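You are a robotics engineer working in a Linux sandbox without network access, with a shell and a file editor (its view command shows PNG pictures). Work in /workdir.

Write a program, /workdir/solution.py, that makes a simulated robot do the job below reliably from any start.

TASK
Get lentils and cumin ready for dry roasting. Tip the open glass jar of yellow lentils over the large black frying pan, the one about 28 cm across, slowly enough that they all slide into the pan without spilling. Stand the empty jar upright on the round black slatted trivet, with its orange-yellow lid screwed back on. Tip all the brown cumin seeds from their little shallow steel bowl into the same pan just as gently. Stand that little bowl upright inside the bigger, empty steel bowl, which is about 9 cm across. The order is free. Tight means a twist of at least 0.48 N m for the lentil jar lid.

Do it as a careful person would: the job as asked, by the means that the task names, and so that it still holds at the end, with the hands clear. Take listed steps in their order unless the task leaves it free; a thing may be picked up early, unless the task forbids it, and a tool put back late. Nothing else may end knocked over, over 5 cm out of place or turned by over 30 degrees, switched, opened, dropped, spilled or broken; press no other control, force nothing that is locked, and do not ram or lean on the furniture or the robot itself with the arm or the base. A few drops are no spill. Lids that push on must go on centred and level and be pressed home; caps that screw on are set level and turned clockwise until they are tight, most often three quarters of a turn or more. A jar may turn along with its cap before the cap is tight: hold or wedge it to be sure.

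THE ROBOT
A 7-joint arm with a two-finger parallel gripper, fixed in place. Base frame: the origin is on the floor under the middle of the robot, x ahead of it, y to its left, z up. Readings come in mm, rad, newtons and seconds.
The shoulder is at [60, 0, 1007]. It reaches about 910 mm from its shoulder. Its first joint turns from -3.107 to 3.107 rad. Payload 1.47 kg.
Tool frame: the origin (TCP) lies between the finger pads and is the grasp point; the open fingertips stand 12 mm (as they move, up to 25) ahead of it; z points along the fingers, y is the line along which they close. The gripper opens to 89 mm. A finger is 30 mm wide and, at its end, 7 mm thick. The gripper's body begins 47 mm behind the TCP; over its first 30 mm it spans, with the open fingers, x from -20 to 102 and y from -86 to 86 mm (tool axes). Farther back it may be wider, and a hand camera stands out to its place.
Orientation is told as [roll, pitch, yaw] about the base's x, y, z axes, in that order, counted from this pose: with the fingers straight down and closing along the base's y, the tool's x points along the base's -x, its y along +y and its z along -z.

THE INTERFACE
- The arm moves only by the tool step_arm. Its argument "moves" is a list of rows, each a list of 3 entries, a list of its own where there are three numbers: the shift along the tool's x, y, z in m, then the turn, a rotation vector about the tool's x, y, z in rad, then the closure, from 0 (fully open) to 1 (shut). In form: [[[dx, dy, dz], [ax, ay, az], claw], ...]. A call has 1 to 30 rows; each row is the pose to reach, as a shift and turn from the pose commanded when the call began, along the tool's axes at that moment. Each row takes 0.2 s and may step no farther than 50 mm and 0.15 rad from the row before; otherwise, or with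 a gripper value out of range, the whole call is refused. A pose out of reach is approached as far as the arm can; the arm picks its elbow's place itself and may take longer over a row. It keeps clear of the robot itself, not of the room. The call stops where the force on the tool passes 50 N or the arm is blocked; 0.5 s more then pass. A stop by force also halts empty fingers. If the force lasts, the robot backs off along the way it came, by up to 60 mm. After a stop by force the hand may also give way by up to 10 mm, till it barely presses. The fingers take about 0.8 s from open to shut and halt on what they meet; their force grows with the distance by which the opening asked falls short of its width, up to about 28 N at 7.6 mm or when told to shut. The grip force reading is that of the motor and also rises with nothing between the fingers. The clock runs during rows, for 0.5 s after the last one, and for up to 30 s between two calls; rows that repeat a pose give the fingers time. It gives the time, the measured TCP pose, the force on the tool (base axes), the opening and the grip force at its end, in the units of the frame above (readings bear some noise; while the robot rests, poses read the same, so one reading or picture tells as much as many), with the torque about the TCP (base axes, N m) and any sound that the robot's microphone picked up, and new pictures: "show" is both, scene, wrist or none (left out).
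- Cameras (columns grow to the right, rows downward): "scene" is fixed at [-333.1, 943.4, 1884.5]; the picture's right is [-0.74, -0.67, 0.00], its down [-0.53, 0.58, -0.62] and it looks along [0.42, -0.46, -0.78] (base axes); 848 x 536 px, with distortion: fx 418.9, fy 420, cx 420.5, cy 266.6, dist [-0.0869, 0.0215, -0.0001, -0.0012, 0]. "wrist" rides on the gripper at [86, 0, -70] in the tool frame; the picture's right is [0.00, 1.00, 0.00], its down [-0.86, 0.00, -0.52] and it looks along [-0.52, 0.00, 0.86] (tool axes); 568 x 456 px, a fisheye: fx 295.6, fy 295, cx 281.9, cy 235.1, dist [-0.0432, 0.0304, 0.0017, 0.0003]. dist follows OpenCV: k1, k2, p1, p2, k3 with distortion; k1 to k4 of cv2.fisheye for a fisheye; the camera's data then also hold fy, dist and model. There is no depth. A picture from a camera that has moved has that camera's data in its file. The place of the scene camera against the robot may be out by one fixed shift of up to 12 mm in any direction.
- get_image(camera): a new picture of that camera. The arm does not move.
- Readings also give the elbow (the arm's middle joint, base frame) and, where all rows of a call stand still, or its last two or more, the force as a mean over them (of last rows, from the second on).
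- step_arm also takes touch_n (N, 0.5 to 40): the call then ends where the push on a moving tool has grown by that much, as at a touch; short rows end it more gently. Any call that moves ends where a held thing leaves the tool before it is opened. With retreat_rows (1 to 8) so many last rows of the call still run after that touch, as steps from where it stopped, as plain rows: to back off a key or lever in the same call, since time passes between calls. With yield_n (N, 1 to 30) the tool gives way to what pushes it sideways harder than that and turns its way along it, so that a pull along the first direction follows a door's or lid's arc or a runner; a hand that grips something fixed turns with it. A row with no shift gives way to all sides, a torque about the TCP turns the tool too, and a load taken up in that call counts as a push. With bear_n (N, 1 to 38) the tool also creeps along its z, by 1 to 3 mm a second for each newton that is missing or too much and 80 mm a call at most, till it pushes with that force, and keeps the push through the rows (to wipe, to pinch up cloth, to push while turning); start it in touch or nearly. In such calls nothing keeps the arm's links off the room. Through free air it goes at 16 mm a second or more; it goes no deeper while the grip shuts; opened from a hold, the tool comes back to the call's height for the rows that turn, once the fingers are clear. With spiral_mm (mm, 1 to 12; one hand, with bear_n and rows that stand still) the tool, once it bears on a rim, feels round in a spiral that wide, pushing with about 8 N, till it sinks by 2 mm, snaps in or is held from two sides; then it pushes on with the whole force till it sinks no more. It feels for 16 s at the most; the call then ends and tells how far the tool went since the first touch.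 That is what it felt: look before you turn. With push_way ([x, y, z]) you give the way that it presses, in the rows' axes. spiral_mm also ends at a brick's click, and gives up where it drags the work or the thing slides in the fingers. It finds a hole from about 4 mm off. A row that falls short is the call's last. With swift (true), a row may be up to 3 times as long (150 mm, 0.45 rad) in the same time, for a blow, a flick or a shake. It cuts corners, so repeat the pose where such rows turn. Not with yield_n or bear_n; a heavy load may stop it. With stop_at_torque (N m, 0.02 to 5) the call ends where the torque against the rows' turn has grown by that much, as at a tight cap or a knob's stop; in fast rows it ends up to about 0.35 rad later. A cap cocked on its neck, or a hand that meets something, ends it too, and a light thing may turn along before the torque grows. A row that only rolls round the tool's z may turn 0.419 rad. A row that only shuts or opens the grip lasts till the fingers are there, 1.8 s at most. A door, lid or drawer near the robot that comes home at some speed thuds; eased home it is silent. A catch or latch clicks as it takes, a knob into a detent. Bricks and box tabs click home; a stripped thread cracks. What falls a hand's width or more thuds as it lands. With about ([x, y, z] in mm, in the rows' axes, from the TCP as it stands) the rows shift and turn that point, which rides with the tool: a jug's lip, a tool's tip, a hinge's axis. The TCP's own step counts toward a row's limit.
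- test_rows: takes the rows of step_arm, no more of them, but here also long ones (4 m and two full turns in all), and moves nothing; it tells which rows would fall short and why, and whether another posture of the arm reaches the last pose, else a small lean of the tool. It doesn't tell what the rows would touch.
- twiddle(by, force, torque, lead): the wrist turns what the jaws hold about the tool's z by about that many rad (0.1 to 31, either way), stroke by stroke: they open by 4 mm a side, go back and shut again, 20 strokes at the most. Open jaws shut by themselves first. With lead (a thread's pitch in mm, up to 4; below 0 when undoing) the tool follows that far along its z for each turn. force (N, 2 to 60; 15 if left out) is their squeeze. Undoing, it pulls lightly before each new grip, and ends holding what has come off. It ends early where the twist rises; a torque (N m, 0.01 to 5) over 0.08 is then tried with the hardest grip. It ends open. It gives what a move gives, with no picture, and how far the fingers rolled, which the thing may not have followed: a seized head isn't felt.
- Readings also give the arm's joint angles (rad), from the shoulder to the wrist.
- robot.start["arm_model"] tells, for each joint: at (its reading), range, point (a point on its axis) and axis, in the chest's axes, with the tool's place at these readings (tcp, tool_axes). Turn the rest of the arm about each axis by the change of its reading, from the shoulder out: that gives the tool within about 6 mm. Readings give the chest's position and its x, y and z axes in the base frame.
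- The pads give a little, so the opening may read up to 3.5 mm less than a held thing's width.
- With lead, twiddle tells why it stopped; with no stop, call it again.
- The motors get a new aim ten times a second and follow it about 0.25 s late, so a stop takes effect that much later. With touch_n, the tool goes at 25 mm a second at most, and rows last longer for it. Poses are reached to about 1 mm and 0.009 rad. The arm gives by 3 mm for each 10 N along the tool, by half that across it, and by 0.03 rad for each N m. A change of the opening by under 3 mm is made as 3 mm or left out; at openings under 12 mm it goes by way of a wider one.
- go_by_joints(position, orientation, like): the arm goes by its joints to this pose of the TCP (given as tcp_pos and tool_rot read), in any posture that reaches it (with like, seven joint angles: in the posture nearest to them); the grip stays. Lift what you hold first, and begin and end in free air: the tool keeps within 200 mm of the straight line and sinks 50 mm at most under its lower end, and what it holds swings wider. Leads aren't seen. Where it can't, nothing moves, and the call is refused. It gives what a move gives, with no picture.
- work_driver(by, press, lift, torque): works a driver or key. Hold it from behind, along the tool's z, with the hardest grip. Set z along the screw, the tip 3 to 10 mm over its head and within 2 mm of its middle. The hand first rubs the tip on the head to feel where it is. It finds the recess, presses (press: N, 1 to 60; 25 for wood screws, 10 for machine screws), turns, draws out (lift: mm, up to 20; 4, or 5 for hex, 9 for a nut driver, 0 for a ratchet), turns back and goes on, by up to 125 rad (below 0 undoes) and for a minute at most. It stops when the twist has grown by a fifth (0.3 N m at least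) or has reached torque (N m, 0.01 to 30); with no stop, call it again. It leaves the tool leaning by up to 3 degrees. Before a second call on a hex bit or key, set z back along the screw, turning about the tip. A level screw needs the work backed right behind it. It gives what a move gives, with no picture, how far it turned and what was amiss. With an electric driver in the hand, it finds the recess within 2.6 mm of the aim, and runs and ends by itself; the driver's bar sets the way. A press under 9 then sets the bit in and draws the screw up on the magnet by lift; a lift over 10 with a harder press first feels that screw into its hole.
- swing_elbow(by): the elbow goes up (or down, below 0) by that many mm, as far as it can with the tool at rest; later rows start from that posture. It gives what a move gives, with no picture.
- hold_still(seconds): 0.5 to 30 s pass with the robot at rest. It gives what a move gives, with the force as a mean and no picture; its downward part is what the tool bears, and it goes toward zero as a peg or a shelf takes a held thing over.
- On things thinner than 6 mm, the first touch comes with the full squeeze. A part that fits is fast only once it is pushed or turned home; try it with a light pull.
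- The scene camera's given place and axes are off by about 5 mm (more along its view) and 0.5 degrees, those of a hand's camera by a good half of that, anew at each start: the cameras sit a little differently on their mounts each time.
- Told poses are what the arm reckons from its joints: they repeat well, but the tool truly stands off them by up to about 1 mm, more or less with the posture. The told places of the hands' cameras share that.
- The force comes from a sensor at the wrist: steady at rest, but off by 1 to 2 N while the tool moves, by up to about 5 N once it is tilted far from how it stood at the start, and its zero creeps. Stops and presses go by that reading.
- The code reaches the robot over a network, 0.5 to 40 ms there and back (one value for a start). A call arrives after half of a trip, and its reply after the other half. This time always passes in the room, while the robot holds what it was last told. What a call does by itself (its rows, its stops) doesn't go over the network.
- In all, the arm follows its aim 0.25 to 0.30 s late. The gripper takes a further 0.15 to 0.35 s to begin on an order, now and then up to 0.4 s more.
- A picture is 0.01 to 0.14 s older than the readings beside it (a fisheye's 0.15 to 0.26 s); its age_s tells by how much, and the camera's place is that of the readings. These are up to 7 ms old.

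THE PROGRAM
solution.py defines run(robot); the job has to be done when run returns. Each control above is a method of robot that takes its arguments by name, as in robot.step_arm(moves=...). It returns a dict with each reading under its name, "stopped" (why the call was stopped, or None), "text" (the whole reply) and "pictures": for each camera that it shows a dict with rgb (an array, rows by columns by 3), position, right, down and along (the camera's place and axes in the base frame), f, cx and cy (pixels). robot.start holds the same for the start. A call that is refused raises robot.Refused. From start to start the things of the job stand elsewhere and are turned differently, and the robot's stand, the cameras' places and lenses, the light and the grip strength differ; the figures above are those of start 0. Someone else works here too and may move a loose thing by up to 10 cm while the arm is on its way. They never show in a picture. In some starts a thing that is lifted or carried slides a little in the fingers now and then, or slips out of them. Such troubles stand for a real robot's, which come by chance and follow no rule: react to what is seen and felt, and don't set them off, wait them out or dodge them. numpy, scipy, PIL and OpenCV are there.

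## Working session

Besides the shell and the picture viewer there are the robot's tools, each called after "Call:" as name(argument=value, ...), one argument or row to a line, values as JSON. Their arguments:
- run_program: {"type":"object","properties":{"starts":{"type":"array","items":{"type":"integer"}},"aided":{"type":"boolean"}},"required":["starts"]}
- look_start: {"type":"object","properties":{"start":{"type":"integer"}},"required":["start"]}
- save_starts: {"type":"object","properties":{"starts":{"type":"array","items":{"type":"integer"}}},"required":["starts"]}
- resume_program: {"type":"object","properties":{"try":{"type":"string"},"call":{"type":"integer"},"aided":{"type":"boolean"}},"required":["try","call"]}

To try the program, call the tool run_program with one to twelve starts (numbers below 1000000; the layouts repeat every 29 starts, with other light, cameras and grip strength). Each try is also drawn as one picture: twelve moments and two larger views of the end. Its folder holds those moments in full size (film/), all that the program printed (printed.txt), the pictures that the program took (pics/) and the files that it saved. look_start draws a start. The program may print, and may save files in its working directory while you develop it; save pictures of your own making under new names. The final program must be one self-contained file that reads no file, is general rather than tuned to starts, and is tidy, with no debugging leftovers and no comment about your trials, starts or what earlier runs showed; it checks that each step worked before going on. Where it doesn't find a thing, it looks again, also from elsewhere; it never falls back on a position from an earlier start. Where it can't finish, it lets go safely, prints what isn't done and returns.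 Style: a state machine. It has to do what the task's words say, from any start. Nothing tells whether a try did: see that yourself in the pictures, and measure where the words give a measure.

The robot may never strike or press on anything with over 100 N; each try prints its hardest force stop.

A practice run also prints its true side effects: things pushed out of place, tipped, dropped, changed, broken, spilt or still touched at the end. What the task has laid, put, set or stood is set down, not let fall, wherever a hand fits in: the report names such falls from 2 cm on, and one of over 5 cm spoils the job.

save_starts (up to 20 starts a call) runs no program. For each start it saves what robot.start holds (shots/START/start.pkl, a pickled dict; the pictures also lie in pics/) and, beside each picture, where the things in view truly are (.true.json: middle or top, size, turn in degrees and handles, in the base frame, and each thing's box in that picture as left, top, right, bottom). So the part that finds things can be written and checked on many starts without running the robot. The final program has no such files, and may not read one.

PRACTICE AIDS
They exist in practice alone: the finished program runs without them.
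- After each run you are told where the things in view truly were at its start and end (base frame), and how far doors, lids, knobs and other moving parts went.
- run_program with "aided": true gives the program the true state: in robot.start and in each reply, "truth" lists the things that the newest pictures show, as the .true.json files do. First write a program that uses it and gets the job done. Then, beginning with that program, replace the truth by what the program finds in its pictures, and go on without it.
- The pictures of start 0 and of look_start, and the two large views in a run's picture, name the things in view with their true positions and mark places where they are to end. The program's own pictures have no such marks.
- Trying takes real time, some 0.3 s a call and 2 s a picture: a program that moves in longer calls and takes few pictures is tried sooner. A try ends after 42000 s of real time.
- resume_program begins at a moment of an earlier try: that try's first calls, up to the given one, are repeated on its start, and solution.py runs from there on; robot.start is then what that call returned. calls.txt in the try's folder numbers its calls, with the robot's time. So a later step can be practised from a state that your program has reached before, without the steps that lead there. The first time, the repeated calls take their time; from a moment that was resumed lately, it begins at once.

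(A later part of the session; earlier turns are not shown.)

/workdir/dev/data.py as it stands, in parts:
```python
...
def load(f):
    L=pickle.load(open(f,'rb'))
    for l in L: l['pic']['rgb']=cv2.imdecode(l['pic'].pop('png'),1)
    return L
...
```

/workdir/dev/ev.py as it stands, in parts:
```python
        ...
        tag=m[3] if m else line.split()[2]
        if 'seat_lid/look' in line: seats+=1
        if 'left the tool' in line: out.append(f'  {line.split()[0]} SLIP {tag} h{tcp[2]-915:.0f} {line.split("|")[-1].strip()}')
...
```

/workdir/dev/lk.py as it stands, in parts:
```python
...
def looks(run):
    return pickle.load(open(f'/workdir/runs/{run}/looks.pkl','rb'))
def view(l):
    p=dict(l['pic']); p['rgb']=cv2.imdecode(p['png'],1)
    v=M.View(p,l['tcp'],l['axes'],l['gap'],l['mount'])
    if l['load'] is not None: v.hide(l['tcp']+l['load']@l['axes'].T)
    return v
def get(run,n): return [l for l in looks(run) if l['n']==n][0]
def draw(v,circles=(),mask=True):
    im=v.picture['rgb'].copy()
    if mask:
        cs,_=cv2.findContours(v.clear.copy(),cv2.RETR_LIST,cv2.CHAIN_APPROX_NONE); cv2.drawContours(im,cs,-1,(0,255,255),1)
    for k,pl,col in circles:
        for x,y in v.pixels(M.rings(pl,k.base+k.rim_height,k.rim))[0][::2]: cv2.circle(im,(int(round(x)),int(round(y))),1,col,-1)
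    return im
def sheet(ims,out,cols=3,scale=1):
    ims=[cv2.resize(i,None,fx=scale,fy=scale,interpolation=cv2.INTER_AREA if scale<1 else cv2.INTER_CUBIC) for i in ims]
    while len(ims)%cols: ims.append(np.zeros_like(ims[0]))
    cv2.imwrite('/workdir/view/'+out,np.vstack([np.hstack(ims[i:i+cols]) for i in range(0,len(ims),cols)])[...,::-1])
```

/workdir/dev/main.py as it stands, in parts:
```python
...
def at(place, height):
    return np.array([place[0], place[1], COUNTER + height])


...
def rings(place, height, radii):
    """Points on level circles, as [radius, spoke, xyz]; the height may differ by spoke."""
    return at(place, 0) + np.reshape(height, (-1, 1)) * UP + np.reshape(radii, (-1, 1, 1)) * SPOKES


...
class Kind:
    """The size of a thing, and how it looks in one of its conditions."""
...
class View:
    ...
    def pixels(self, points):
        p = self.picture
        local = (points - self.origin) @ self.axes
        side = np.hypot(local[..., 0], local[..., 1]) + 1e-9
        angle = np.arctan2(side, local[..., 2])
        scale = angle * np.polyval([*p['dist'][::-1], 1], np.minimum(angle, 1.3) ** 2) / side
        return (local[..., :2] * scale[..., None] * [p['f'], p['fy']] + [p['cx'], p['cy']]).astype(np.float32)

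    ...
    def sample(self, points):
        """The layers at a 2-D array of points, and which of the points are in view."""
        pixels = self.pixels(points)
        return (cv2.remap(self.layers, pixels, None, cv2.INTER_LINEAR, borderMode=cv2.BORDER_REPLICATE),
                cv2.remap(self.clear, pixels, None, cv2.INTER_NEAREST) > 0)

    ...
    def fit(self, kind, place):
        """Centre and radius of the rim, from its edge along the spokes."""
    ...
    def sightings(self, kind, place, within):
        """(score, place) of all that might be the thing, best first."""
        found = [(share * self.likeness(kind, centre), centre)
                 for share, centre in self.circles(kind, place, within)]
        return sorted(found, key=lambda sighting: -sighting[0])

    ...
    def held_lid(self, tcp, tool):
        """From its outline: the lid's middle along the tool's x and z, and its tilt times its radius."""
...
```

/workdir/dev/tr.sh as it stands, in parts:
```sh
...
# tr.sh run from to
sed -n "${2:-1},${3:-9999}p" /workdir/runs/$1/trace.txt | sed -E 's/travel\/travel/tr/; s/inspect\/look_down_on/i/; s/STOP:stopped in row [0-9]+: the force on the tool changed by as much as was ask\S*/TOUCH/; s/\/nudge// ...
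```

```bash
cd /workdir && grep -n "stand_jar" runs/036_start15/trace.txt | head -40 | sed -E 's/travel\/travel/tr/; s/, /,/g' | cut -c1-330; echo; cat runs/036_start15/printed.txt | head -30; python dev/ev.py 036 | cut -c1-260
```

```text
188:187 331s stand_jar/find/inspect/look_down_on/travel/rise [477.9,311.0,1090.0] F[-0.2,-0.1,1.1] T0.02 g88.4 q[0.8,0.2,-0.2,1.5,0.0,1.5,-1.9]   | 
189:188 338s stand_jar/find/inspect/look_down_on/tr/go [574.4,172.0,1090.5] F[-0.1,-0.2,0.3] T0.03 g88.4 q[0.6,-0.1,-0.3,1.9,-0.0,1.0,0.0]   | 
190:189 look stand_jar/find/inspect/look_down_on/look 
191:190 340s stand_jar/find/inspect/look_down_on/tr/go [431.9,275.4,1089.1] F[-0.4,-0.1,0.2] T0.03 g88.4 q[0.8,-0.3,-0.2,2.1,-0.1,1.0,0.1]   | 
192:191 look stand_jar/find/inspect/look_down_on/look 
193:192 341s stand_jar/take/tr/go [467.3,302.5,1090.4] F[-0.1,-0.3,0.6] T0.01 g88.4 q[0.8,-0.2,-0.2,2.0,-0.0,1.0,0.0]   | 
194:193 342s stand_jar/take/tr/go [466.9,302.3,1086.8] F[-0.1,-0.2,0.3] T0.02 g88.4 q[0.8,-0.2,-0.2,2.0,-0.0,1.0,0.0]   | 
195:194 look stand_jar/take/still_at/look 
196:195 343s stand_jar/take/set_gap/nudge [466.9,302.3,1086.9] F[-0.0,-0.1,0.3] T0.02 g88.4 q[0.8,-0.2,-0.2,2.0,-0.0,1.0,0.0]   | 
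197:196 347s stand_jar/take/go [475.0,307.2,1011.7] F[-0.3,-0.3,0.4] T0.02 g88.4 q[0.8,-0.1,-0.2,2.1,-0.0,0.8,0.0]   | 
198:197 349s stand_jar/take/set_gap/nudge [474.8,308.1,1012.5] F[-1.1,-0.3,1.7] T0.02 g77.7 q[0.8,-0.1,-0.2,2.1,-0.0,0.8,0.0]   | 
199:198 350s stand_jar/take/nudge [474.8,308.1,1012.5] F[-1.0,-0.2,2.8] T0.01 g77.7 q[0.8,-0.1,-0.2,2.1,-0.0,0.8,0.0]   | 
200:199 352s stand_jar/lift/go [475.4,307.5,1041.9] F[-0.1,-0.3,-2.5] T0.02 g77.7 q[0.8,-0.1,-0.2,2.1,-0.0,0.8,0.0]   | jar [480,309,1006] y5 t0; lid [480,309,1064] y-17 t0
201:200 353s stand_jar/stand_on/find/inspect/look_down_on/travel/rise [474.6,307.8,1089.6] F[0.1,-0.3,-2.6] T0.02 g77.7 q[0.8,-0.1,-0.2,2.0,-0.0,1.0,0.0]   | jar [479,310,1053] y5 t0; lid [479,310,1111] y-17 t0
202:201 355s stand_jar/stand_on/find/inspect/look_down_on/tr/go [529.7,210.7,1089.6] F[0.3,-0.4,0.2] T0.02 g67.6 q[0.7,-0.2,-0.3,2.0,-0.0,1.0,0.0] STOP:stopped in row 7: the held thing left the tool; the commanded pose is   | jar [489,139,954] y46 t90; lid [530,99,954] y46 t90
208:207 369s stand_jar/find/inspect/look_down_on/tr/go [574.1,172.1,1089.9] F[0.2,-0.7,0.3] T0.03 g88.8 q[0.6,-0.1,-0.3,1.9,-0.0,1.0,0.0]   | 
209:208 look stand_jar/find/inspect/look_down_on/look 
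210:209 371s stand_jar/find/inspect/look_down_on/tr/go [432.5,276.9,1089.9] F[-0.2,-0.2,0.3] T0.05 g88.8 q[0.8,-0.3,-0.1,2.1,-0.1,1.0,0.1]   | 
211:210 look stand_jar/find/inspect/look_down_on/look 
212:211 376s stand_jar/find/sweep/tr/go [20.1,471.0,1233.0] F[-0.1,-0.5,0.5] T0.01 g88.8 q[1.3,-0.4,0.3,1.8,0.2,1.1,-0.1]   | 
213:212 look stand_jar/find/sweep/look 
214:213 379s stand_jar/find/sweep/tr/go [331.4,387.2,1230.1] F[0.2,-0.5,0.6] T0.03 g88.8 q[0.9,-0.4,0.0,1.9,0.0,1.1,-0.0]   | 
215:214 look stand_jar/find/sweep/look 
216:215 382s stand_jar/find/sweep/tr/go [516.1,122.3,1232.1] F[0.2,-0.7,0.3] T0.05 g88.8 q[0.6,-0.4,-0.3,1.8,-0.2,1.1,0.1]   | 
217:216 look stand_jar/find/sweep/look 
218:217 385s stand_jar/find/sweep/tr/go [488.6,-199.2,1231.0] F[-0.2,-0.6,0.2] T0.03 g88.8 q[0.3,-0.4,-0.5,1.8,-0.4,1.2,0.3]   | 
219:218 look stand_jar/find/sweep/look 
220:219 391s stand_jar/find/search/inspect/look_down_on/tr/go [618.2,391.3,1090.7] F[-0.3,-0.1,0.4] T0.03 g88.8 q[0.8,0.5,-0.3,1.2,0.1,1.1,-0.1]   | 
221:220 look stand_jar/find/search/inspect/look_down_on/look 
222:221 395s stand_jar/find/search/inspect/look_down_on/tr/go [347.7,560.3,1090.5] F[-0.2,-0.2,0.7] T0.03 g88.8 q[1.1,0.2,-0.0,1.5,0.0,1.0,0.0]   | 
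223:222 look stand_jar/find/search/inspect/look_down_on/look 
224:223 399s stand_jar/find/search/inspect/look_down_on/tr/go [280.8,113.4,1091.6] F[-0.4,-0.7,0.2] T0.03 g88.8 q[0.8,-1.1,-0.1,2.6,-0.2,1.4,0.2]   | 
225:224 look stand_jar/find/search/inspect/look_down_on/look 
226:225 402s stand_jar/find/sweep/tr/go [425.3,-169.8,1151.9] F[0.2,-0.5,0.3] T0.03 g88.8 q[0.3,-0.8,-0.5,2.3,-0.6,1.1,0.4]   | 
227:226 look stand_jar/find/sweep/look 
228:227 405s stand_jar/find/sweep/tr/go [461.3,34.8,1150.7] F[0.1,0.0,0.4] T0.04 g88.8 q[0.6,-0.7,-0.4,2.3,-0.4,1.0,0.3]   | 
229:228 look stand_jar/find/sweep/look 
230:229 407s stand_jar/find/sweep/tr/go [388.3,230.7,1150.9] F[0.1,-0.2,0.5] T0.06 g88.8 q[0.9,-0.7,-0.2,2.3,-0.2,1.0,0.2]   | 
231:230 look stand_jar/find/sweep/look 
232:231 410s stand_jar/find/sweep/tr/go [229.8,364.1,1150.9] F[-0.2,-0.3,0.5] T0.04 g88.8 q[1.2,-0.7,-0.1,2.3,-0.1,1.0,0.0]   | 

empty_jar: the jar slipped out of the fingers
The lid took 0.62 N m.
stand_jar: the arm did not get there: stopped in row 7: the held thing left the tool; the commanded pose is now the measured one
stand_jar: the jar is not to be seen
stand_jar: the arm did not get there: out of reach
stand_jar: the arm did not get there: out of reach
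stand_jar: the arm did not get there: out of reach
stand_jar: the arm did not get there: out of reach
stand_jar: the arm did not get there: out of reach
stand_jar: the arm did not get there: out of reach
Not done: the jar on the trivet.
036_start10 lid touches 2
  81 MOVE jar [449 283]->[503 222] in empty_jar/find/inspect/look_down_on/travel/travel/go dist 172->126
036_start11 lid touches 1
036_start12 lid touches 1
  205 MOVE cumin [348 480]->[292 443] in nest_bowl/take/go dist 84->24
036_start13 lid touches 1
036_start14 lid touches 2
036_start15 lid touches 7
  41 SLIP empty_jar/empty/pour/travel/rise h156 jar [497, 328, 976] y68 t0
  46 MOVE jar [497 328]->[485 326] in recover/rise dist 72->112
  201 SLIP stand_jar/stand_on/find/inspect/look_down_on/travel/travel/go h175 jar [489, 139, 954] y46 t90; lid [530, 99, 954] y46 t90
  391 MOVE steel [253 577]->[289 521] in empty_bowl/empty/take/go dist 150->133
036_start8 lid touches 1
036_start9 lid touches 1
```

```bash
cd /workdir && ls shots | head -50 | tr '\n' ' '; ls shots/0 shots/0/pics; cat dev/lk.py | head -60; python - <<'E'
import json,glob
for s in (0,1,2,3):
    f=glob.glob(f'shots/{s}/pics/*scene*.true.json')[0]
    d=json.load(open(f))
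    d=d if isinstance(d,list) else d.get('things',d)
    print(s,[(x['name'],[int(v) for v in x.get('centre',x.get('middle',[0]))],[int(v) for v in x['size']]) for x in d])
E
```

```text
0 1 10 11 12 13 14 15 16 17 18 19 2 20 21 22 23 24 25 26 27 28 29 3 30 31 32 33 34 35 36 37 38 39 4 5 6 7 8 9 shots/0:
pics
start.pkl

shots/0/pics:
000_scene.json
000_scene.png
000_scene.true.json
000_wrist.json
000_wrist.png
000_wrist.true.json
import sys,pickle,importlib.util,numpy as np,cv2
sys.path.insert(0,'/workdir/dev')
import main as M
def looks(run):
    return pickle.load(open(f'/workdir/runs/{run}/looks.pkl','rb'))
def view(l):
    p=dict(l['pic']); p['rgb']=cv2.imdecode(p['png'],1)
    v=M.View(p,l['tcp'],l['axes'],l['gap'],l['mount'])
    if l['load'] is not None: v.hide(l['tcp']+l['load']@l['axes'].T)
    return v
def get(run,n): return [l for l in looks(run) if l['n']==n][0]
def draw(v,circles=(),mask=True):
    im=v.picture['rgb'].copy()
    if mask:
        cs,_=cv2.findContours(v.clear.copy(),cv2.RETR_LIST,cv2.CHAIN_APPROX_NONE); cv2.drawContours(im,cs,-1,(0,255,255),1)
    for k,pl,col in circles:
        for x,y in v.pixels(M.rings(pl,k.base+k.rim_height,k.rim))[0][::2]: cv2.circle(im,(int(round(x)),int(round(y))),1,col,-1)
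    return im
def sheet(ims,out,cols=3,scale=1):
    ims=[cv2.resize(i,None,fx=scale,fy=scale,interpolation=cv2.INTER_AREA if scale<1 else cv2.INTER_CUBIC) for i in ims]
    while len(ims)%cols: ims.append(np.zeros_like(ims[0]))
    cv2.imwrite('/workdir/view/'+out,np.vstack([np.hstack(ims[i:i+cols]) for i in range(0,len(ims),cols)])[...,::-1])
0 [('lentil jar', [518, 304, 976], [78, 78, 123]), ('frying pan', [8, 699, 958], [456, 280, 86]), ('trivet', [660, 101, 924], [180, 180, 18]), ('cumin bowl', [337, 468, 926], [62, 62, 22]), ('steel serving bowl', [191, 390, 935], [88, 88, 40]), ('lentil jar lid', [332, 332, 922], [69, 68, 15])]
1 [('lentil jar', [405, -38, 976], [78, 78, 123]), ('frying pan', [500, 588, 958], [456, 280, 86]), ('trivet', [507, -329, 924], [180, 180, 18]), ('cumin bowl', [512, -30, 926], [62, 62, 22]), ('steel serving bowl', [457, 210, 935], [88, 88, 40]), ('lentil jar lid', [470, 100, 922], [69, 68, 15])]
2 [('lentil jar', [567, 352, 976], [78, 78, 123]), ('frying pan', [8, 769, 958], [456, 280, 86]), ('trivet', [704, 108, 924], [180, 180, 18]), ('cumin bowl', [412, 480, 926], [62, 62, 22]), ('steel serving bowl', [232, 474, 935], [88, 88, 40])]
3 [('lentil jar', [377, 359, 976], [78, 78, 123]), ('frying pan', [-62, 698, 958], [456, 280, 86]), ('trivet', [597, 99, 924], [180, 180, 18]), ('cumin bowl', [228, 534, 926], [62, 62, 22]), ('steel serving bowl', [120, 419, 935], [88, 88, 40]), ('lentil jar lid', [261, 332, 922], [69, 68, 15])]
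```

```bash
cd /workdir && python - <<'E'
import cv2,numpy as np,json,glob
ims=[]
for s in (1,4,7,9,12,15,20,25,28,13,21,23):
    im=cv2.imread(f'shots/{s}/pics/000_scene.png')
    d=json.load(open(f'shots/{s}/pics/000_scene.true.json')); d=d if isinstance(d,list) else d.get('things',d)
    key=[k for k in d[0] if 'box' in k][0]
    b=np.array([x[key] for x in d]); c=((b[:,:2].min(0)+b[:,2:].max(0))/2).astype(int)
    x0=int(np.clip(c[0]-170,0,im.shape[1]-340)); y0=int(np.clip(c[1]-125,0,im.shape[0]-230))
    t=cv2.resize(im[y0:y0+230,x0:x0+340],None,fx=1.5,fy=1.5,interpolation=cv2.INTER_CUBIC)
    cv2.putText(t,str(s),(5,25),0,0.9,(0,0,255),2); ims.append(t)
cv2.imwrite('view/a.png',np.vstack([np.hstack(ims[i:i+3]) for i in range(0,12,3)]))
E
```

```text
(no output)
```

View /workdir/view/a.png

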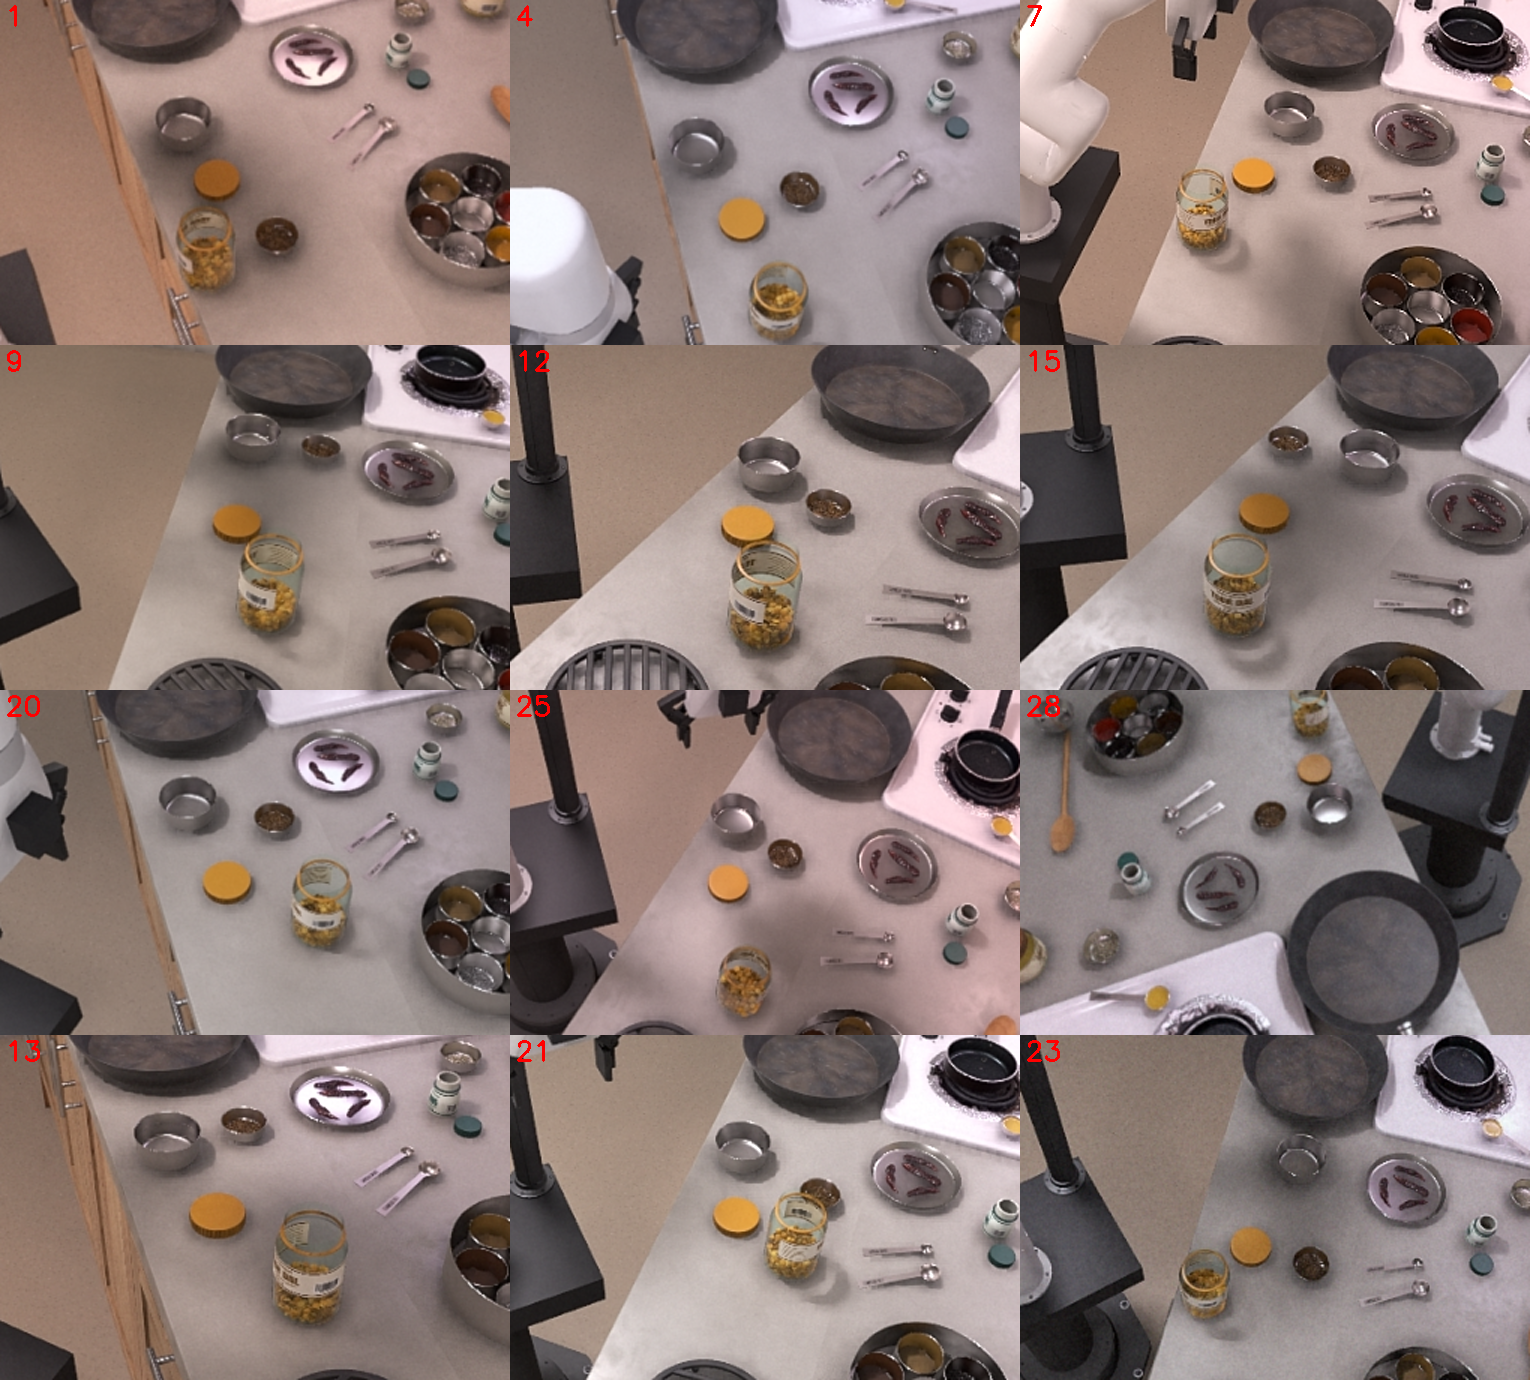

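```bash
cd /workdir && grep -n "seat_lid" runs/036_start15/trace.txt | sed -E 's/travel\/travel/tr/; s/, /,/g; s/q\[[^]]*\]//; s/STOP:stopped in row [0-9]+: the force on the tool changed by as much as was ask\S*/TOUCH/; s/cap_jar\/seat_lid\///' | cut -c1-170 | grep -v "touch_down/nudge.*  | $" | head -60; grep -n "nest_bowl" runs/036_start9/trace.txt | grep look/ -v | grep " look " | head -20
```

```text
96:95 look look 
97:96 191s lift/go [331.9,402.6,965.8] F[-0.1,-0.4,0.3] T0.0 g67.6    | lid [333,403,952] y-45 t0
98:97 193s find/inspect/look_down_on/travel/rise [330.9,402.6,1089.7] F[0.3,-0.3,0.1] T0.0 g67.6    | lid [332,403,1076] y-45 t0
99:98 196s find/inspect/look_down_on/tr/go [408.4,258.2,1089.7] F[0.4,-0.5,0.1] T0.03 g67.6    | lid [413,261,1077] y-63 t20
100:99 look find/inspect/look_down_on/look 
101:100 198s tr/go [478.3,309.4,1089.9] F[0.1,-0.2,0.3] T0.01 g67.6    | lid [479,309,1077] y-66 t0
102:101 look look 
103:102 200s go [477.1,310.3,1062.5] F[-0.0,0.1,0.0] T0.02 g67.6    | lid [478,310,1049] y-66 t3
105:104 203s touch_down/nudge [477.9,310.6,1052.2] F[-0.4,-0.5,1.1] T0.01 g67.6  TOUCH  | lid [478,310,1039] y-66 t3
107:106 205s nudge [477.9,310.6,1051.9] F[-0.4,-0.5,5.3] T0.01 g67.6    | 
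108:107 206s travel/rise [477.9,310.5,1086.1] F[-0.1,0.2,0.2] T0.02 g67.6    | lid [478,310,1072] y-66 t4
109:108 208s tr/go [478.4,310.2,1091.2] F[0.2,0.0,0.3] T0.01 g67.6    | lid [479,310,1078] y-66 t0
110:109 look look 
111:110 209s go [480.0,311.4,1062.4] F[-0.1,-0.1,0.1] T0.01 g67.6    | lid [480,311,1049] y-66 t3
113:112 212s touch_down/nudge [480.2,311.6,1058.3] F[0.1,-0.3,0.5] T0.01 g67.6  TOUCH  | lid [481,311,1045] y-66 t3
115:114 214s nudge [480.1,311.3,1058.1] F[-0.1,-0.3,5.5] T0.02 g67.6    | 
116:115 215s travel/rise [479.7,311.3,1086.5] F[0.1,0.1,-0.1] T0.01 g67.6    | lid [480,311,1073] y-66 t3
117:116 216s tr/go [477.8,311.7,1090.3] F[-0.1,-0.2,-0.1] T0.01 g67.6    | lid [479,311,1077] y-66 t0
118:117 look look 
119:118 218s go [478.6,312.6,1062.9] F[-0.0,-0.0,-0.0] T0.01 g67.6    | lid [479,312,1049] y-66 t3
121:120 221s touch_down/nudge [478.7,312.4,1058.6] F[0.0,0.2,0.7] T0.01 g67.6  TOUCH  | lid [479,312,1045] y-66 t3
123:122 223s nudge [478.9,312.5,1058.4] F[-0.2,0.1,5.5] T0.01 g67.6    | 
124:123 224s travel/rise [478.4,312.0,1086.6] F[-0.1,-0.2,0.0] T0.01 g67.6    | lid [479,312,1073] y-66 t3
125:124 226s tr/go [478.1,311.1,1090.1] F[-0.0,-0.3,-0.1] T0.01 g67.6    | lid [479,311,1077] y-66 t0
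126:125 look look 
127:126 227s go [478.4,310.0,1063.0] F[0.0,-0.0,0.0] T0.01 g67.6    | lid [479,309,1049] y-66 t3
129:128 230s touch_down/nudge [478.6,309.9,1058.0] F[0.1,-0.2,0.8] T0.02 g67.6  TOUCH  | lid [479,310,1045] y-66 t3
131:130 232s nudge [478.8,310.0,1057.9] F[-0.2,-0.3,5.5] T0.02 g67.6    | 
132:131 233s travel/rise [478.0,311.4,1086.9] F[-0.2,-0.1,0.3] T0.01 g67.6    | lid [478,311,1073] y-66 t4
133:132 234s tr/go [476.9,310.3,1090.0] F[-0.1,0.0,0.0] T0.01 g67.6    | lid [478,310,1077] y-66 t0
134:133 look look 
135:134 236s go [478.6,311.3,1063.1] F[-0.2,-0.1,-0.1] T0.02 g67.6    | lid [480,311,1050] y-66 t1
137:136 239s touch_down/nudge [478.6,311.3,1059.1] F[-0.3,-0.1,0.8] T0.0 g67.6  TOUCH  | lid [480,311,1046] y-66 t1
139:138 241s nudge [478.7,311.3,1059.0] F[-0.5,-0.2,5.4] T0.0 g67.6    | 
140:139 242s travel/rise [478.7,310.9,1086.9] F[0.1,0.2,0.0] T0.01 g67.6    | lid [480,311,1073] y-66 t1
141:140 244s tr/go [476.9,310.6,1090.0] F[-0.5,-0.1,0.2] T0.02 g67.6    | lid [478,310,1077] y-66 t0
142:141 look look 
143:142 245s go [477.7,310.5,1062.8] F[0.1,-0.2,0.1] T0.02 g67.6    | lid [478,310,1049] y-66 t3
145:144 248s touch_down/nudge [477.9,310.4,1057.7] F[-0.2,-0.2,0.5] T0.02 g67.6  TOUCH  | lid [479,310,1044] y-66 t3
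147:146 250s nudge [478.1,310.5,1057.6] F[-0.2,-0.3,5.4] T0.02 g67.6    | 
148:147 252s travel/rise [477.3,310.5,1087.5] F[0.0,0.0,-0.1] T0.01 g67.6    | lid [478,310,1074] y-66 t3
149:148 253s tr/go [476.3,309.6,1089.6] F[-0.0,-0.1,-0.1] T0.01 g67.6    | lid [477,309,1076] y-66 t1
150:149 look look 
151:150 254s go [476.2,309.7,1062.9] F[0.1,0.0,-0.1] T0.01 g67.6    | lid [477,309,1049] y-65 t0
153:152 258s touch_down/nudge [476.1,309.8,1050.6] F[-0.6,-0.5,0.6] T0.01 g67.6  TOUCH  | lid [477,310,1037] y-65 t0
182:181 look nest_bowl/find/inspect/look_down_on/look 
184:183 look nest_bowl/find/inspect/look_down_on/look 
187:186 look nest_bowl/take/still_at/look 
193:192 look nest_bowl/still_at/look 
196:195 look nest_bowl/stand_on/find/inspect/look_down_on/look 
199:198 look nest_bowl/stand_on/still_at/look 
204:203 look nest_bowl/stand_on/still_at/look 
210:209 look nest_bowl/stands_on/inspect/look_down_on/look 
211:210 look nest_bowl/stands_on/still_at/look 
213:212 look nest_bowl/find/inspect/look_down_on/look 
215:214 look nest_bowl/find/inspect/look_down_on/look 
217:216 look nest_bowl/find/sweep/look 
219:218 look nest_bowl/find/sweep/look 
221:220 look nest_bowl/find/sweep/look 
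223:222 look nest_bowl/find/sweep/look 
225:224 look nest_bowl/find/search/inspect/look_down_on/look 
227:226 look nest_bowl/find/search/inspect/look_down_on/look 
229:228 look nest_bowl/find/search/inspect/look_down_on/look 
231:230 look nest_bowl/find/sweep/look 
233:232 look nest_bowl/find/sweep/look 
```

```bash
cd /workdir && python - <<'E'
import sys; sys.path.insert(0,'dev')
from lk import *
from dataclasses import replace
ims=[]
for l in looks('036_start15'):
    if l['tag'].endswith('seat_lid/look'):
        v=view(l); b=v.held_lid(l['tcp'],l['axes']); print(l['n'],b.round(2))
        if len(ims)<3: ims.append(draw(v))
for n in (203,209,210):
    l=get('036_start9',n); v=view(l); T=l['truth']
    for k,name in ((M.STEEL_BOWL,'steel'),(M.NESTED_BOWL,'cumin')):
        s=v.sightings(replace(k,alone=False),np.array(T[name]['centre'][:2]),20)
        print(n,name,T[name]['centre'],[(round(a,2),p.round(1)) for a,p in s[:3]], l['places'][k.name].round(1))
    ims.append(draw(v))
sheet(ims,'a.png',3)
E
sed -n 204,330p runs/036_start9/trace.txt | grep -E "stands_on|recover" | cut -c1-150
```

```text
95 [-1.81 15.13 -1.2 ]
101 [-0.42 12.82  0.51]
109 [-0.74 12.86  0.62]
117 [-0.94 12.87  0.48]
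125 [-0.91 13.05  0.49]
133 [-0.73 13.02  0.39]
141 [-0.75 13.03  0.41]
149 [-0.89 13.06  0.31]
203 steel [191.0, 531.0, 935.0] [(np.float32(0.74), array([191.4, 530.4]))] [190.3 530.9]
203 cumin [190.0, 531.0, 930.0] [(np.float32(0.56), array([171.5, 530.5])), (np.float32(0.55), array([207.5, 522.2])), (np.float32(0.29), array([194., 526.]))] [332.  508.5]
209 steel [191.0, 531.0, 935.0] [(np.float32(0.9), array([190.4, 530.4]))] [190.3 530.9]
209 cumin [190.0, 531.0, 930.0] [(np.float32(0.71), array([191.5, 520.9])), (np.float32(0.69), array([182.4, 533.4])), (np.float32(0.65), array([180.7, 528.4]))] [190.3 530.9]
210 steel [191.0, 531.0, 935.0] [(np.float32(0.88), array([190.4, 530.4])), (np.float32(0.64), array([201.1, 535.7]))] [190.3 530.9]
210 cumin [190.0, 531.0, 930.0] [(np.float32(0.71), array([192.4, 520.9])), (np.float32(0.66), array([180.7, 531.7])), (np.float32(0.66), array([190.7, 535.9]))] [193.3 517.4]
207 388s nest_bowl/stands_on/inspect/look_down_on/travel/rise [189.8, 530.4, 1089.0] F[0.4, 0.3, -0.1] T-0.01 g88.8 q[1.2, 0.3, 0.2, 1.4, -0.0, 1.5, 0
208 390s nest_bowl/stands_on/inspect/look_down_on/travel/travel/go [177.8, 475.7, 1094.7] F[0.1, 0.1, -0.6] T0.0 g88.8 q[1.1, -0.2, 0.2, 2.0, 0.1, 1.0
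209 look nest_bowl/stands_on/inspect/look_down_on/look 
210 look nest_bowl/stands_on/still_at/look 
245 444s recover/set_gap/nudge [296.9, -119.7, 1088.1] F[0.0, 0.1, -0.8] T-0.02 g88.8 q[0.1, -1.1, -0.3, 2.5, -0.4, 1.4, 0.4]   | 
246 445s recover/set_gap/nudge [296.9, -119.7, 1088.1] F[-0.0, 0.1, -0.8] T-0.01 g88.8 q[0.1, -1.1, -0.3, 2.5, -0.4, 1.4, 0.4]   | 
247 450s nest_bowl/stands_on/inspect/look_down_on/travel/travel/go [181.1, 462.5, 1092.5] F[-0.2, 0.3, 0.0] T0.02 g88.8 q[1.2, -0.3, 0.1, 2.1, 0.1, 1.
248 look nest_bowl/stands_on/inspect/look_down_on/look 
249 451s nest_bowl/stands_on/inspect/look_down_on/travel/travel/go [178.0, 482.0, 1094.0] F[0.1, 0.6, 0.1] T0.01 g88.8 q[1.2, -0.2, 0.1, 2.0, 0.0, 1.0
250 look nest_bowl/stands_on/inspect/look_down_on/look 
251 look nest_bowl/stands_on/still_at/look 
252 455s review/stands_on/inspect/look_down_on/travel/travel/go [543.5, 172.3, 1106.7] F[0.2, -0.1, -0.1] T-0.02 g88.8 q[0.7, -0.2, -0.4, 1.9, -0.1, 1
253 look review/stands_on/inspect/look_down_on/look 
254 look review/stands_on/still_at/look 
```

View /workdir/view/a.png

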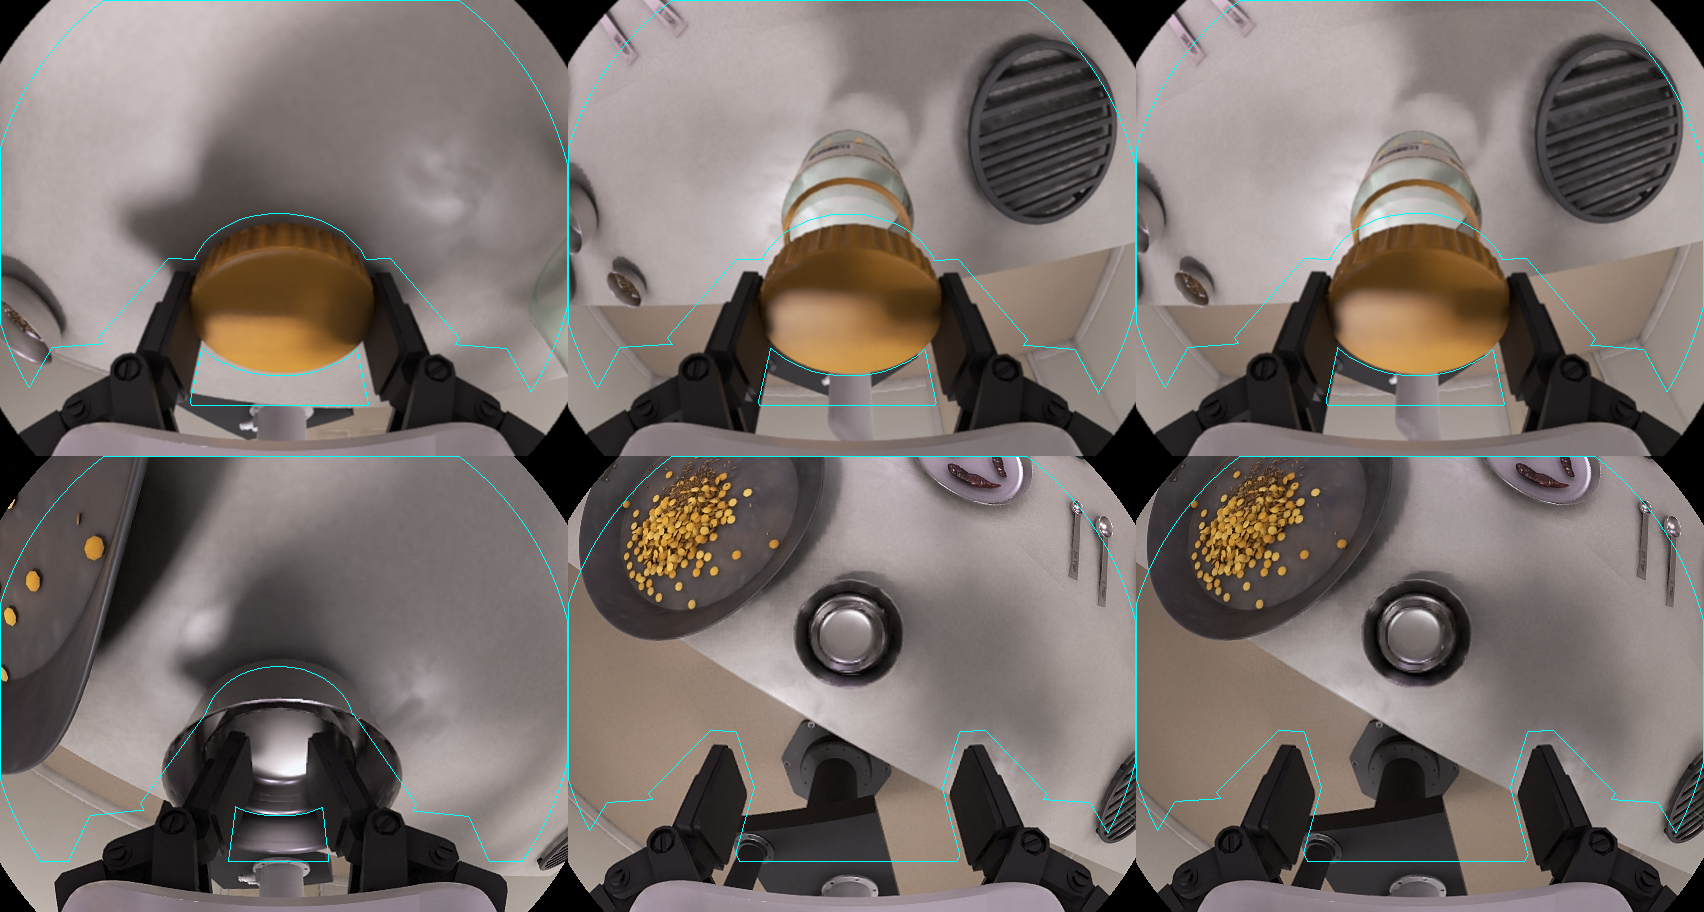

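```bash
cd /workdir && python - <<'E'
import sys,glob,os; sys.path.insert(0,'dev')
from lk import *
for d in sorted(glob.glob('runs/03*_start*/looks.pkl'))+sorted(glob.glob('runs/02[5-9]*_start*/looks.pkl')):
    run=d.split('/')[1]
    try: L=looks(run)
    except Exception as e: continue
    out=[]
    for l in L:
        if l['tag'].endswith('seat_lid/look'):
            v=view(l); b=v.held_lid(l['tcp'],l['axes'])
            t=l['truth'].get('lid'); rel=(np.array(t['centre'])-l['tcp'])@l['axes']
            out.append('%s|%.1f,%.1f,t%d'%(' '.join('%.1f'%x for x in b),rel[0],rel[2],t['tilt']))
    if out: print(run,'  '.join(out[:4]))
E
```

```text
035_start1 0.5 14.0 -0.7|-0.2,13.2,t0  -0.1 14.0 -1.0|-0.2,12.9,t0  0.4 14.0 -1.7|0.5,12.4,t0
035_start3 -0.6 13.5 0.1|1.0,13.6,t0  0.1 14.6 -0.9|0.8,12.5,t0
035_start4 -0.8 14.3 0.0|0.5,13.8,t0  -2.1 14.8 -0.2|0.4,12.8,t0
035_start5 0.8 12.4 0.1|-0.6,13.1,t0  0.3 12.6 -0.2|-0.8,12.6,t1
035_start6 -1.3 14.5 -0.1|-0.3,14.1,t0  -1.6 14.3 -0.2|0.6,13.1,t0
035_start7 -1.5 13.8 -0.2|-1.1,13.4,t0  -1.7 13.5 -0.2|-1.4,12.3,t0
036_start10 -1.4 14.4 0.0|0.6,13.7,t0  -0.8 12.9 1.2|0.5,13.8,t0  -1.0 13.4 0.4|0.6,13.6,t0
036_start11 -1.4 14.9 -0.8|-0.5,13.5,t0  -1.9 14.5 -0.3|-0.9,12.5,t0
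036_start12 0.1 13.7 0.5|-0.0,14.1,t0  -0.9 13.1 -0.1|-0.6,12.1,t0
036_start13 -0.2 14.6 -0.5|-0.3,14.0,t0  0.4 13.5 0.3|-1.2,13.3,t0
036_start14 -0.5 14.0 0.3|0.2,13.6,t0  0.2 13.5 0.4|0.5,13.1,t0  0.2 13.6 0.2|0.0,13.3,t0
036_start15 -1.8 15.1 -1.2|0.5,13.8,t0  -0.4 12.8 0.5|0.2,12.9,t0  -0.7 12.9 0.6|0.3,13.2,t0  -0.9 12.9 0.5|0.5,13.3,t0
036_start8 0.2 13.8 0.3|0.5,13.6,t0  -0.9 13.9 0.2|0.4,12.9,t1
036_start9 -1.5 13.7 0.2|0.2,13.2,t0  -1.5 13.4 0.1|0.2,12.7,t0
```

```bash
cd /workdir && python - <<'E'
import sys,glob,os; sys.path.insert(0,'dev')
from lk import *
rows=[[],[]]
for d in sorted(glob.glob('runs/03[56]*_start*/looks.pkl')):
    run=d.split('/')[1]; L=looks(run)
    a=[l for l in L if l['tag']=='nest_bowl/find/inspect/look_down_on/look'][:1]
    b=[l for l in L if l['tag']=='nest_bowl/stands_on/inspect/look_down_on/look'][:1]
    if not(a and b): continue
    for r,l in zip(rows,a+b):
        v=view(l); c=l['truth']['steel']['centre']
        x,y=v.pixels(M.at(c,30)).astype(int)
        r.append(cv2.resize(v.picture['rgb'][max(y-65,0):y+65,max(x-65,0):x+65],(195,195),interpolation=cv2.INTER_CUBIC))
n=len(rows[0]); print(n)
k=8
ims=[]
for i in range(0,n,k):
    for r in rows:
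        p=r[i:i+k]; ims+=p+[np.zeros_like(p[0])]*(k-len(p))
sheet(ims,'a.png',k)
E
```

```text
8
```

View /workdir/view/a.png

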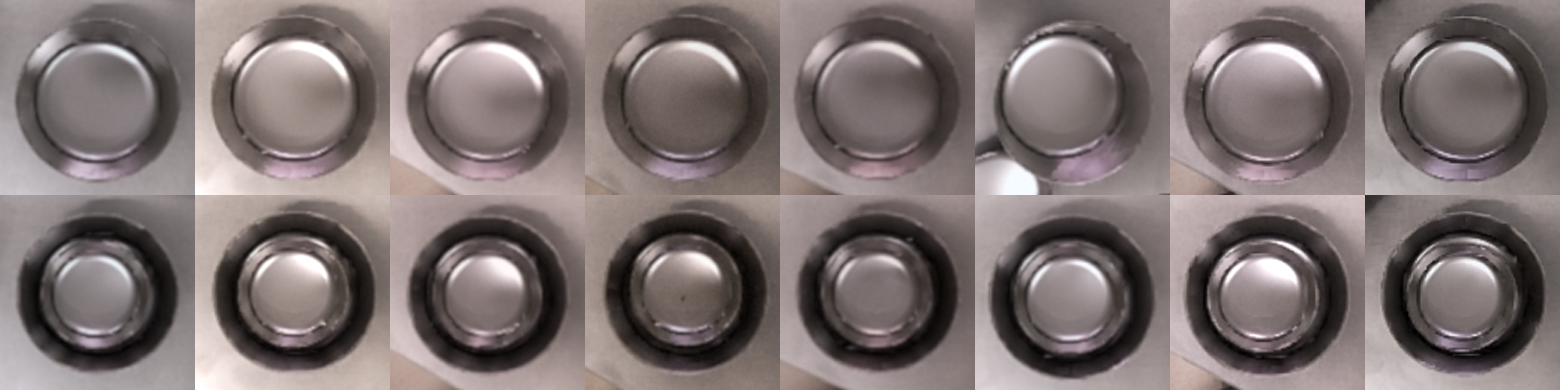

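```bash
cd /workdir && python - <<'E'
import sys,glob,os; sys.path.insert(0,'dev')
from lk import *
from dataclasses import replace
for rim in (21.5,22.5,23.5):
  K=M.Kind('little bowl',31,22,rim,2,(-1,0),(),alone=False,base=4)
  print(rim)
  for d in sorted(glob.glob('runs/03[56]*_start*/looks.pkl')):
    run=d.split('/')[1]; L=looks(run)
    a=[l for l in L if l['tag']=='nest_bowl/find/inspect/look_down_on/look'][:1]
    b=[l for l in L if l['tag']=='nest_bowl/stands_on/inspect/look_down_on/look'][:1]
    if not(a and b): continue
    o=[]
    for l in a+b:
        v=view(l); c=np.array(l['truth']['steel']['centre'][:2])
        s=v.sightings(K,c,13)
        f=v.fit(K,s[0][1]) if s else (c,0)
        prof=[np.median(v.sample(M.rings(c,8,np.arange(r0,r1)))[0][...,0]) for r0,r1 in((5,18),(24,29))]
        o.append('%s fit %s r%.1f  ring %.2f'%([('%.2f'%x,(p-c).round().tolist()) for x,p in s[:2]],(f[0]-c).round(1),f[1],prof[1]-prof[0]))
    print(run,' || '.join(o))
E
```

```text
21.5
036_start10 [('0.36', [12.0, -2.0]), ('0.32', [7.0, 5.0])] fit [ 8.  -0.1] r27.9  ring -0.07 || [('0.65', [0.0, 2.0]), ('0.56', [-4.0, -1.0])] fit [-2.2  1. ] r24.8  ring -0.28
036_start11 [('0.44', [3.0, -11.0])] fit [ 5.3 -6. ] r28.5  ring -0.05 || [('0.64', [2.0, 1.0]), ('0.44', [-4.0, 2.0])] fit [-0.8  1.5] r24.9  ring -0.36
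036_start12 [('0.45', [9.0, -8.0]), ('0.32', [2.0, -12.0])] fit [ 8.2 -2.3] r28.1  ring -0.06 || [('0.62', [1.0, 0.0]), ('0.39', [-7.0, -11.0])] fit [-0.8 -0.6] r25.1  ring -0.33
036_start13 [('0.30', [3.0, -11.0])] fit [  4.  -14.6] r22.8  ring -0.05 || [('0.55', [3.0, 2.0]), ('0.41', [-2.0, -1.0])] fit [1.2 1. ] r25.3  ring -0.20
036_start14 [('0.37', [10.0, -6.0]), ('0.32', [-1.0, -11.0])] fit [ 7.8 -0.2] r28.6  ring -0.02 || [('0.62', [1.0, 2.0]), ('0.60', [-4.0, -3.0])] fit [-2.   0.7] r24.7  ring -0.33
036_start15 [('0.32', [-4.0, 9.0]), ('0.30', [2.0, 11.0])] fit [-5.2 12.4] r25.5  ring -0.12 || [('0.66', [-1.0, -1.0]), ('0.38', [9.0, 9.0])] fit [-3.1 -1.4] r25.0  ring -0.35
036_start8 [('0.33', [9.0, -8.0]), ('0.31', [-0.0, -12.0])] fit [ 8.6 -4.8] r26.4  ring -0.03 || [('0.58', [-1.0, 1.0]), ('0.37', [3.0, 9.0])] fit [-3.7 -0.1] r25.0  ring -0.27
036_start9 [('0.45', [11.0, -5.0]), ('0.27', [-7.0, 3.0])] fit [ 8.8 -0.6] r28.0  ring -0.01 || [('0.69', [-0.0, -0.0])] fit [-2.7 -1.3] r24.4  ring -0.37
22.5
036_start10 [('0.42', [11.0, -3.0]), ('0.32', [6.0, 4.0])] fit [7.7 0.2] r28.3  ring -0.07 || [('0.70', [-2.0, 4.0]), ('0.62', [-3.0, -2.0])] fit [-2.3  1. ] r24.8  ring -0.28
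036_start11 [('0.47', [3.0, -11.0])] fit [ 5.4 -5.4] r29.1  ring -0.05 || [('0.69', [1.0, 3.0]), ('0.39', [-10.0, 7.0])] fit [-0.8  1.5] r24.9  ring -0.36
036_start12 [('0.45', [8.0, -8.0]), ('0.34', [1.0, -11.0])] fit [ 6.8 -1.1] r29.3  ring -0.06 || [('0.69', [-1.0, 2.0]), ('0.42', [-8.0, -10.0])] fit [-0.8 -0.6] r25.0  ring -0.33
036_start13 [('0.31', [4.0, -12.0]), ('0.29', [-10.0, 8.0])] fit [  3.9 -14.6] r22.8  ring -0.05 || [('0.61', [1.0, 4.0]), ('0.41', [-6.0, -8.0])] fit [0.9 1.2] r25.0  ring -0.20
036_start14 [('0.42', [10.0, -5.0]), ('0.27', [-7.0, 2.0])] fit [7.4 0.6] r29.1  ring -0.02 || [('0.69', [-1.0, 4.0]), ('0.62', [-3.0, -3.0])] fit [-2.   0.7] r24.7  ring -0.33
036_start15 [('0.34', [-1.0, 11.0]), ('0.33', [-4.0, 7.0])] fit [-6.5 12.5] r26.4  ring -0.12 || [('0.69', [-3.0, 1.0]), ('0.41', [8.0, 8.0])] fit [-3.1 -1.4] r24.9  ring -0.35
036_start8 [('0.33', [-0.0, -12.0]), ('0.32', [9.0, -7.0])] fit [  1.2 -14.7] r22.7  ring -0.03 || [('0.65', [-3.0, 2.0]), ('0.41', [-5.0, -11.0])] fit [-3.7 -0.1] r25.0  ring -0.27
036_start9 [('0.51', [11.0, -5.0]), ('0.28', [-4.0, 11.0])] fit [ 8.4 -0.5] r28.4  ring -0.01 || [('0.74', [-2.0, 0.0]), ('0.43', [-0.0, 9.0])] fit [-2.7 -1.3] r24.4  ring -0.37
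23.5
036_start10 [('0.46', [10.0, -3.0]), ('0.34', [5.0, 4.0])] fit [7.2 0.5] r28.8  ring -0.07 || [('0.73', [-2.0, 3.0]), ('0.42', [-2.0, -11.0])] fit [-2.3  1. ] r24.8  ring -0.28
036_start11 [('0.48', [3.0, -10.0]), ('0.26', [-1.0, 12.0])] fit [ 5.2 -4.5] r29.7  ring -0.05 || [('0.76', [0.0, 2.0]), ('0.42', [-11.0, 2.0])] fit [-0.8  1.5] r24.9  ring -0.36
036_start12 [('0.44', [7.0, -7.0]), ('0.26', [8.0, 10.0])] fit [ 6.2 -0.8] r29.7  ring -0.06 || [('0.76', [-1.0, 2.0]), ('0.46', [-8.0, -9.0])] fit [-0.8 -0.6] r25.1  ring -0.33
036_start13 [('0.30', [-7.0, 11.0]), ('0.28', [-5.0, -12.0])] fit [-3.7  8.4] r27.3  ring -0.05 || [('0.69', [1.0, 3.0]), ('0.44', [-6.0, -7.0])] fit [1.3 1. ] r25.3  ring -0.20
036_start14 [('0.45', [9.0, -5.0]), ('0.38', [2.0, -10.0])] fit [7.3 0.4] r29.2  ring -0.02 || [('0.73', [-1.0, 3.0]), ('0.52', [-7.0, -6.0])] fit [-2.   0.7] r24.6  ring -0.33
036_start15 [('0.44', [-10.0, 8.0]), ('0.40', [-2.0, 11.0])] fit [-9.6  9.3] r28.9  ring -0.12 || [('0.75', [-4.0, -0.0]), ('0.46', [1.0, 10.0])] fit [-3.1 -1.4] r24.9  ring -0.35
036_start8 [('0.33', [-2.0, -11.0]), ('0.32', [10.0, -6.0])] fit [ -1.9 -10.8] r26.5  ring -0.03 || [('0.74', [-4.0, 2.0]), ('0.48', [-10.0, -9.0])] fit [-3.6 -0.1] r25.0  ring -0.27
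036_start9 [('0.54', [10.0, -5.0]), ('0.35', [2.0, -10.0])] fit [7.4 0.3] r29.2  ring -0.01 || [('0.79', [-2.0, 0.0]), ('0.48', [-7.0, -10.0])] fit [-2.7 -1.3] r24.4  ring -0.37
```

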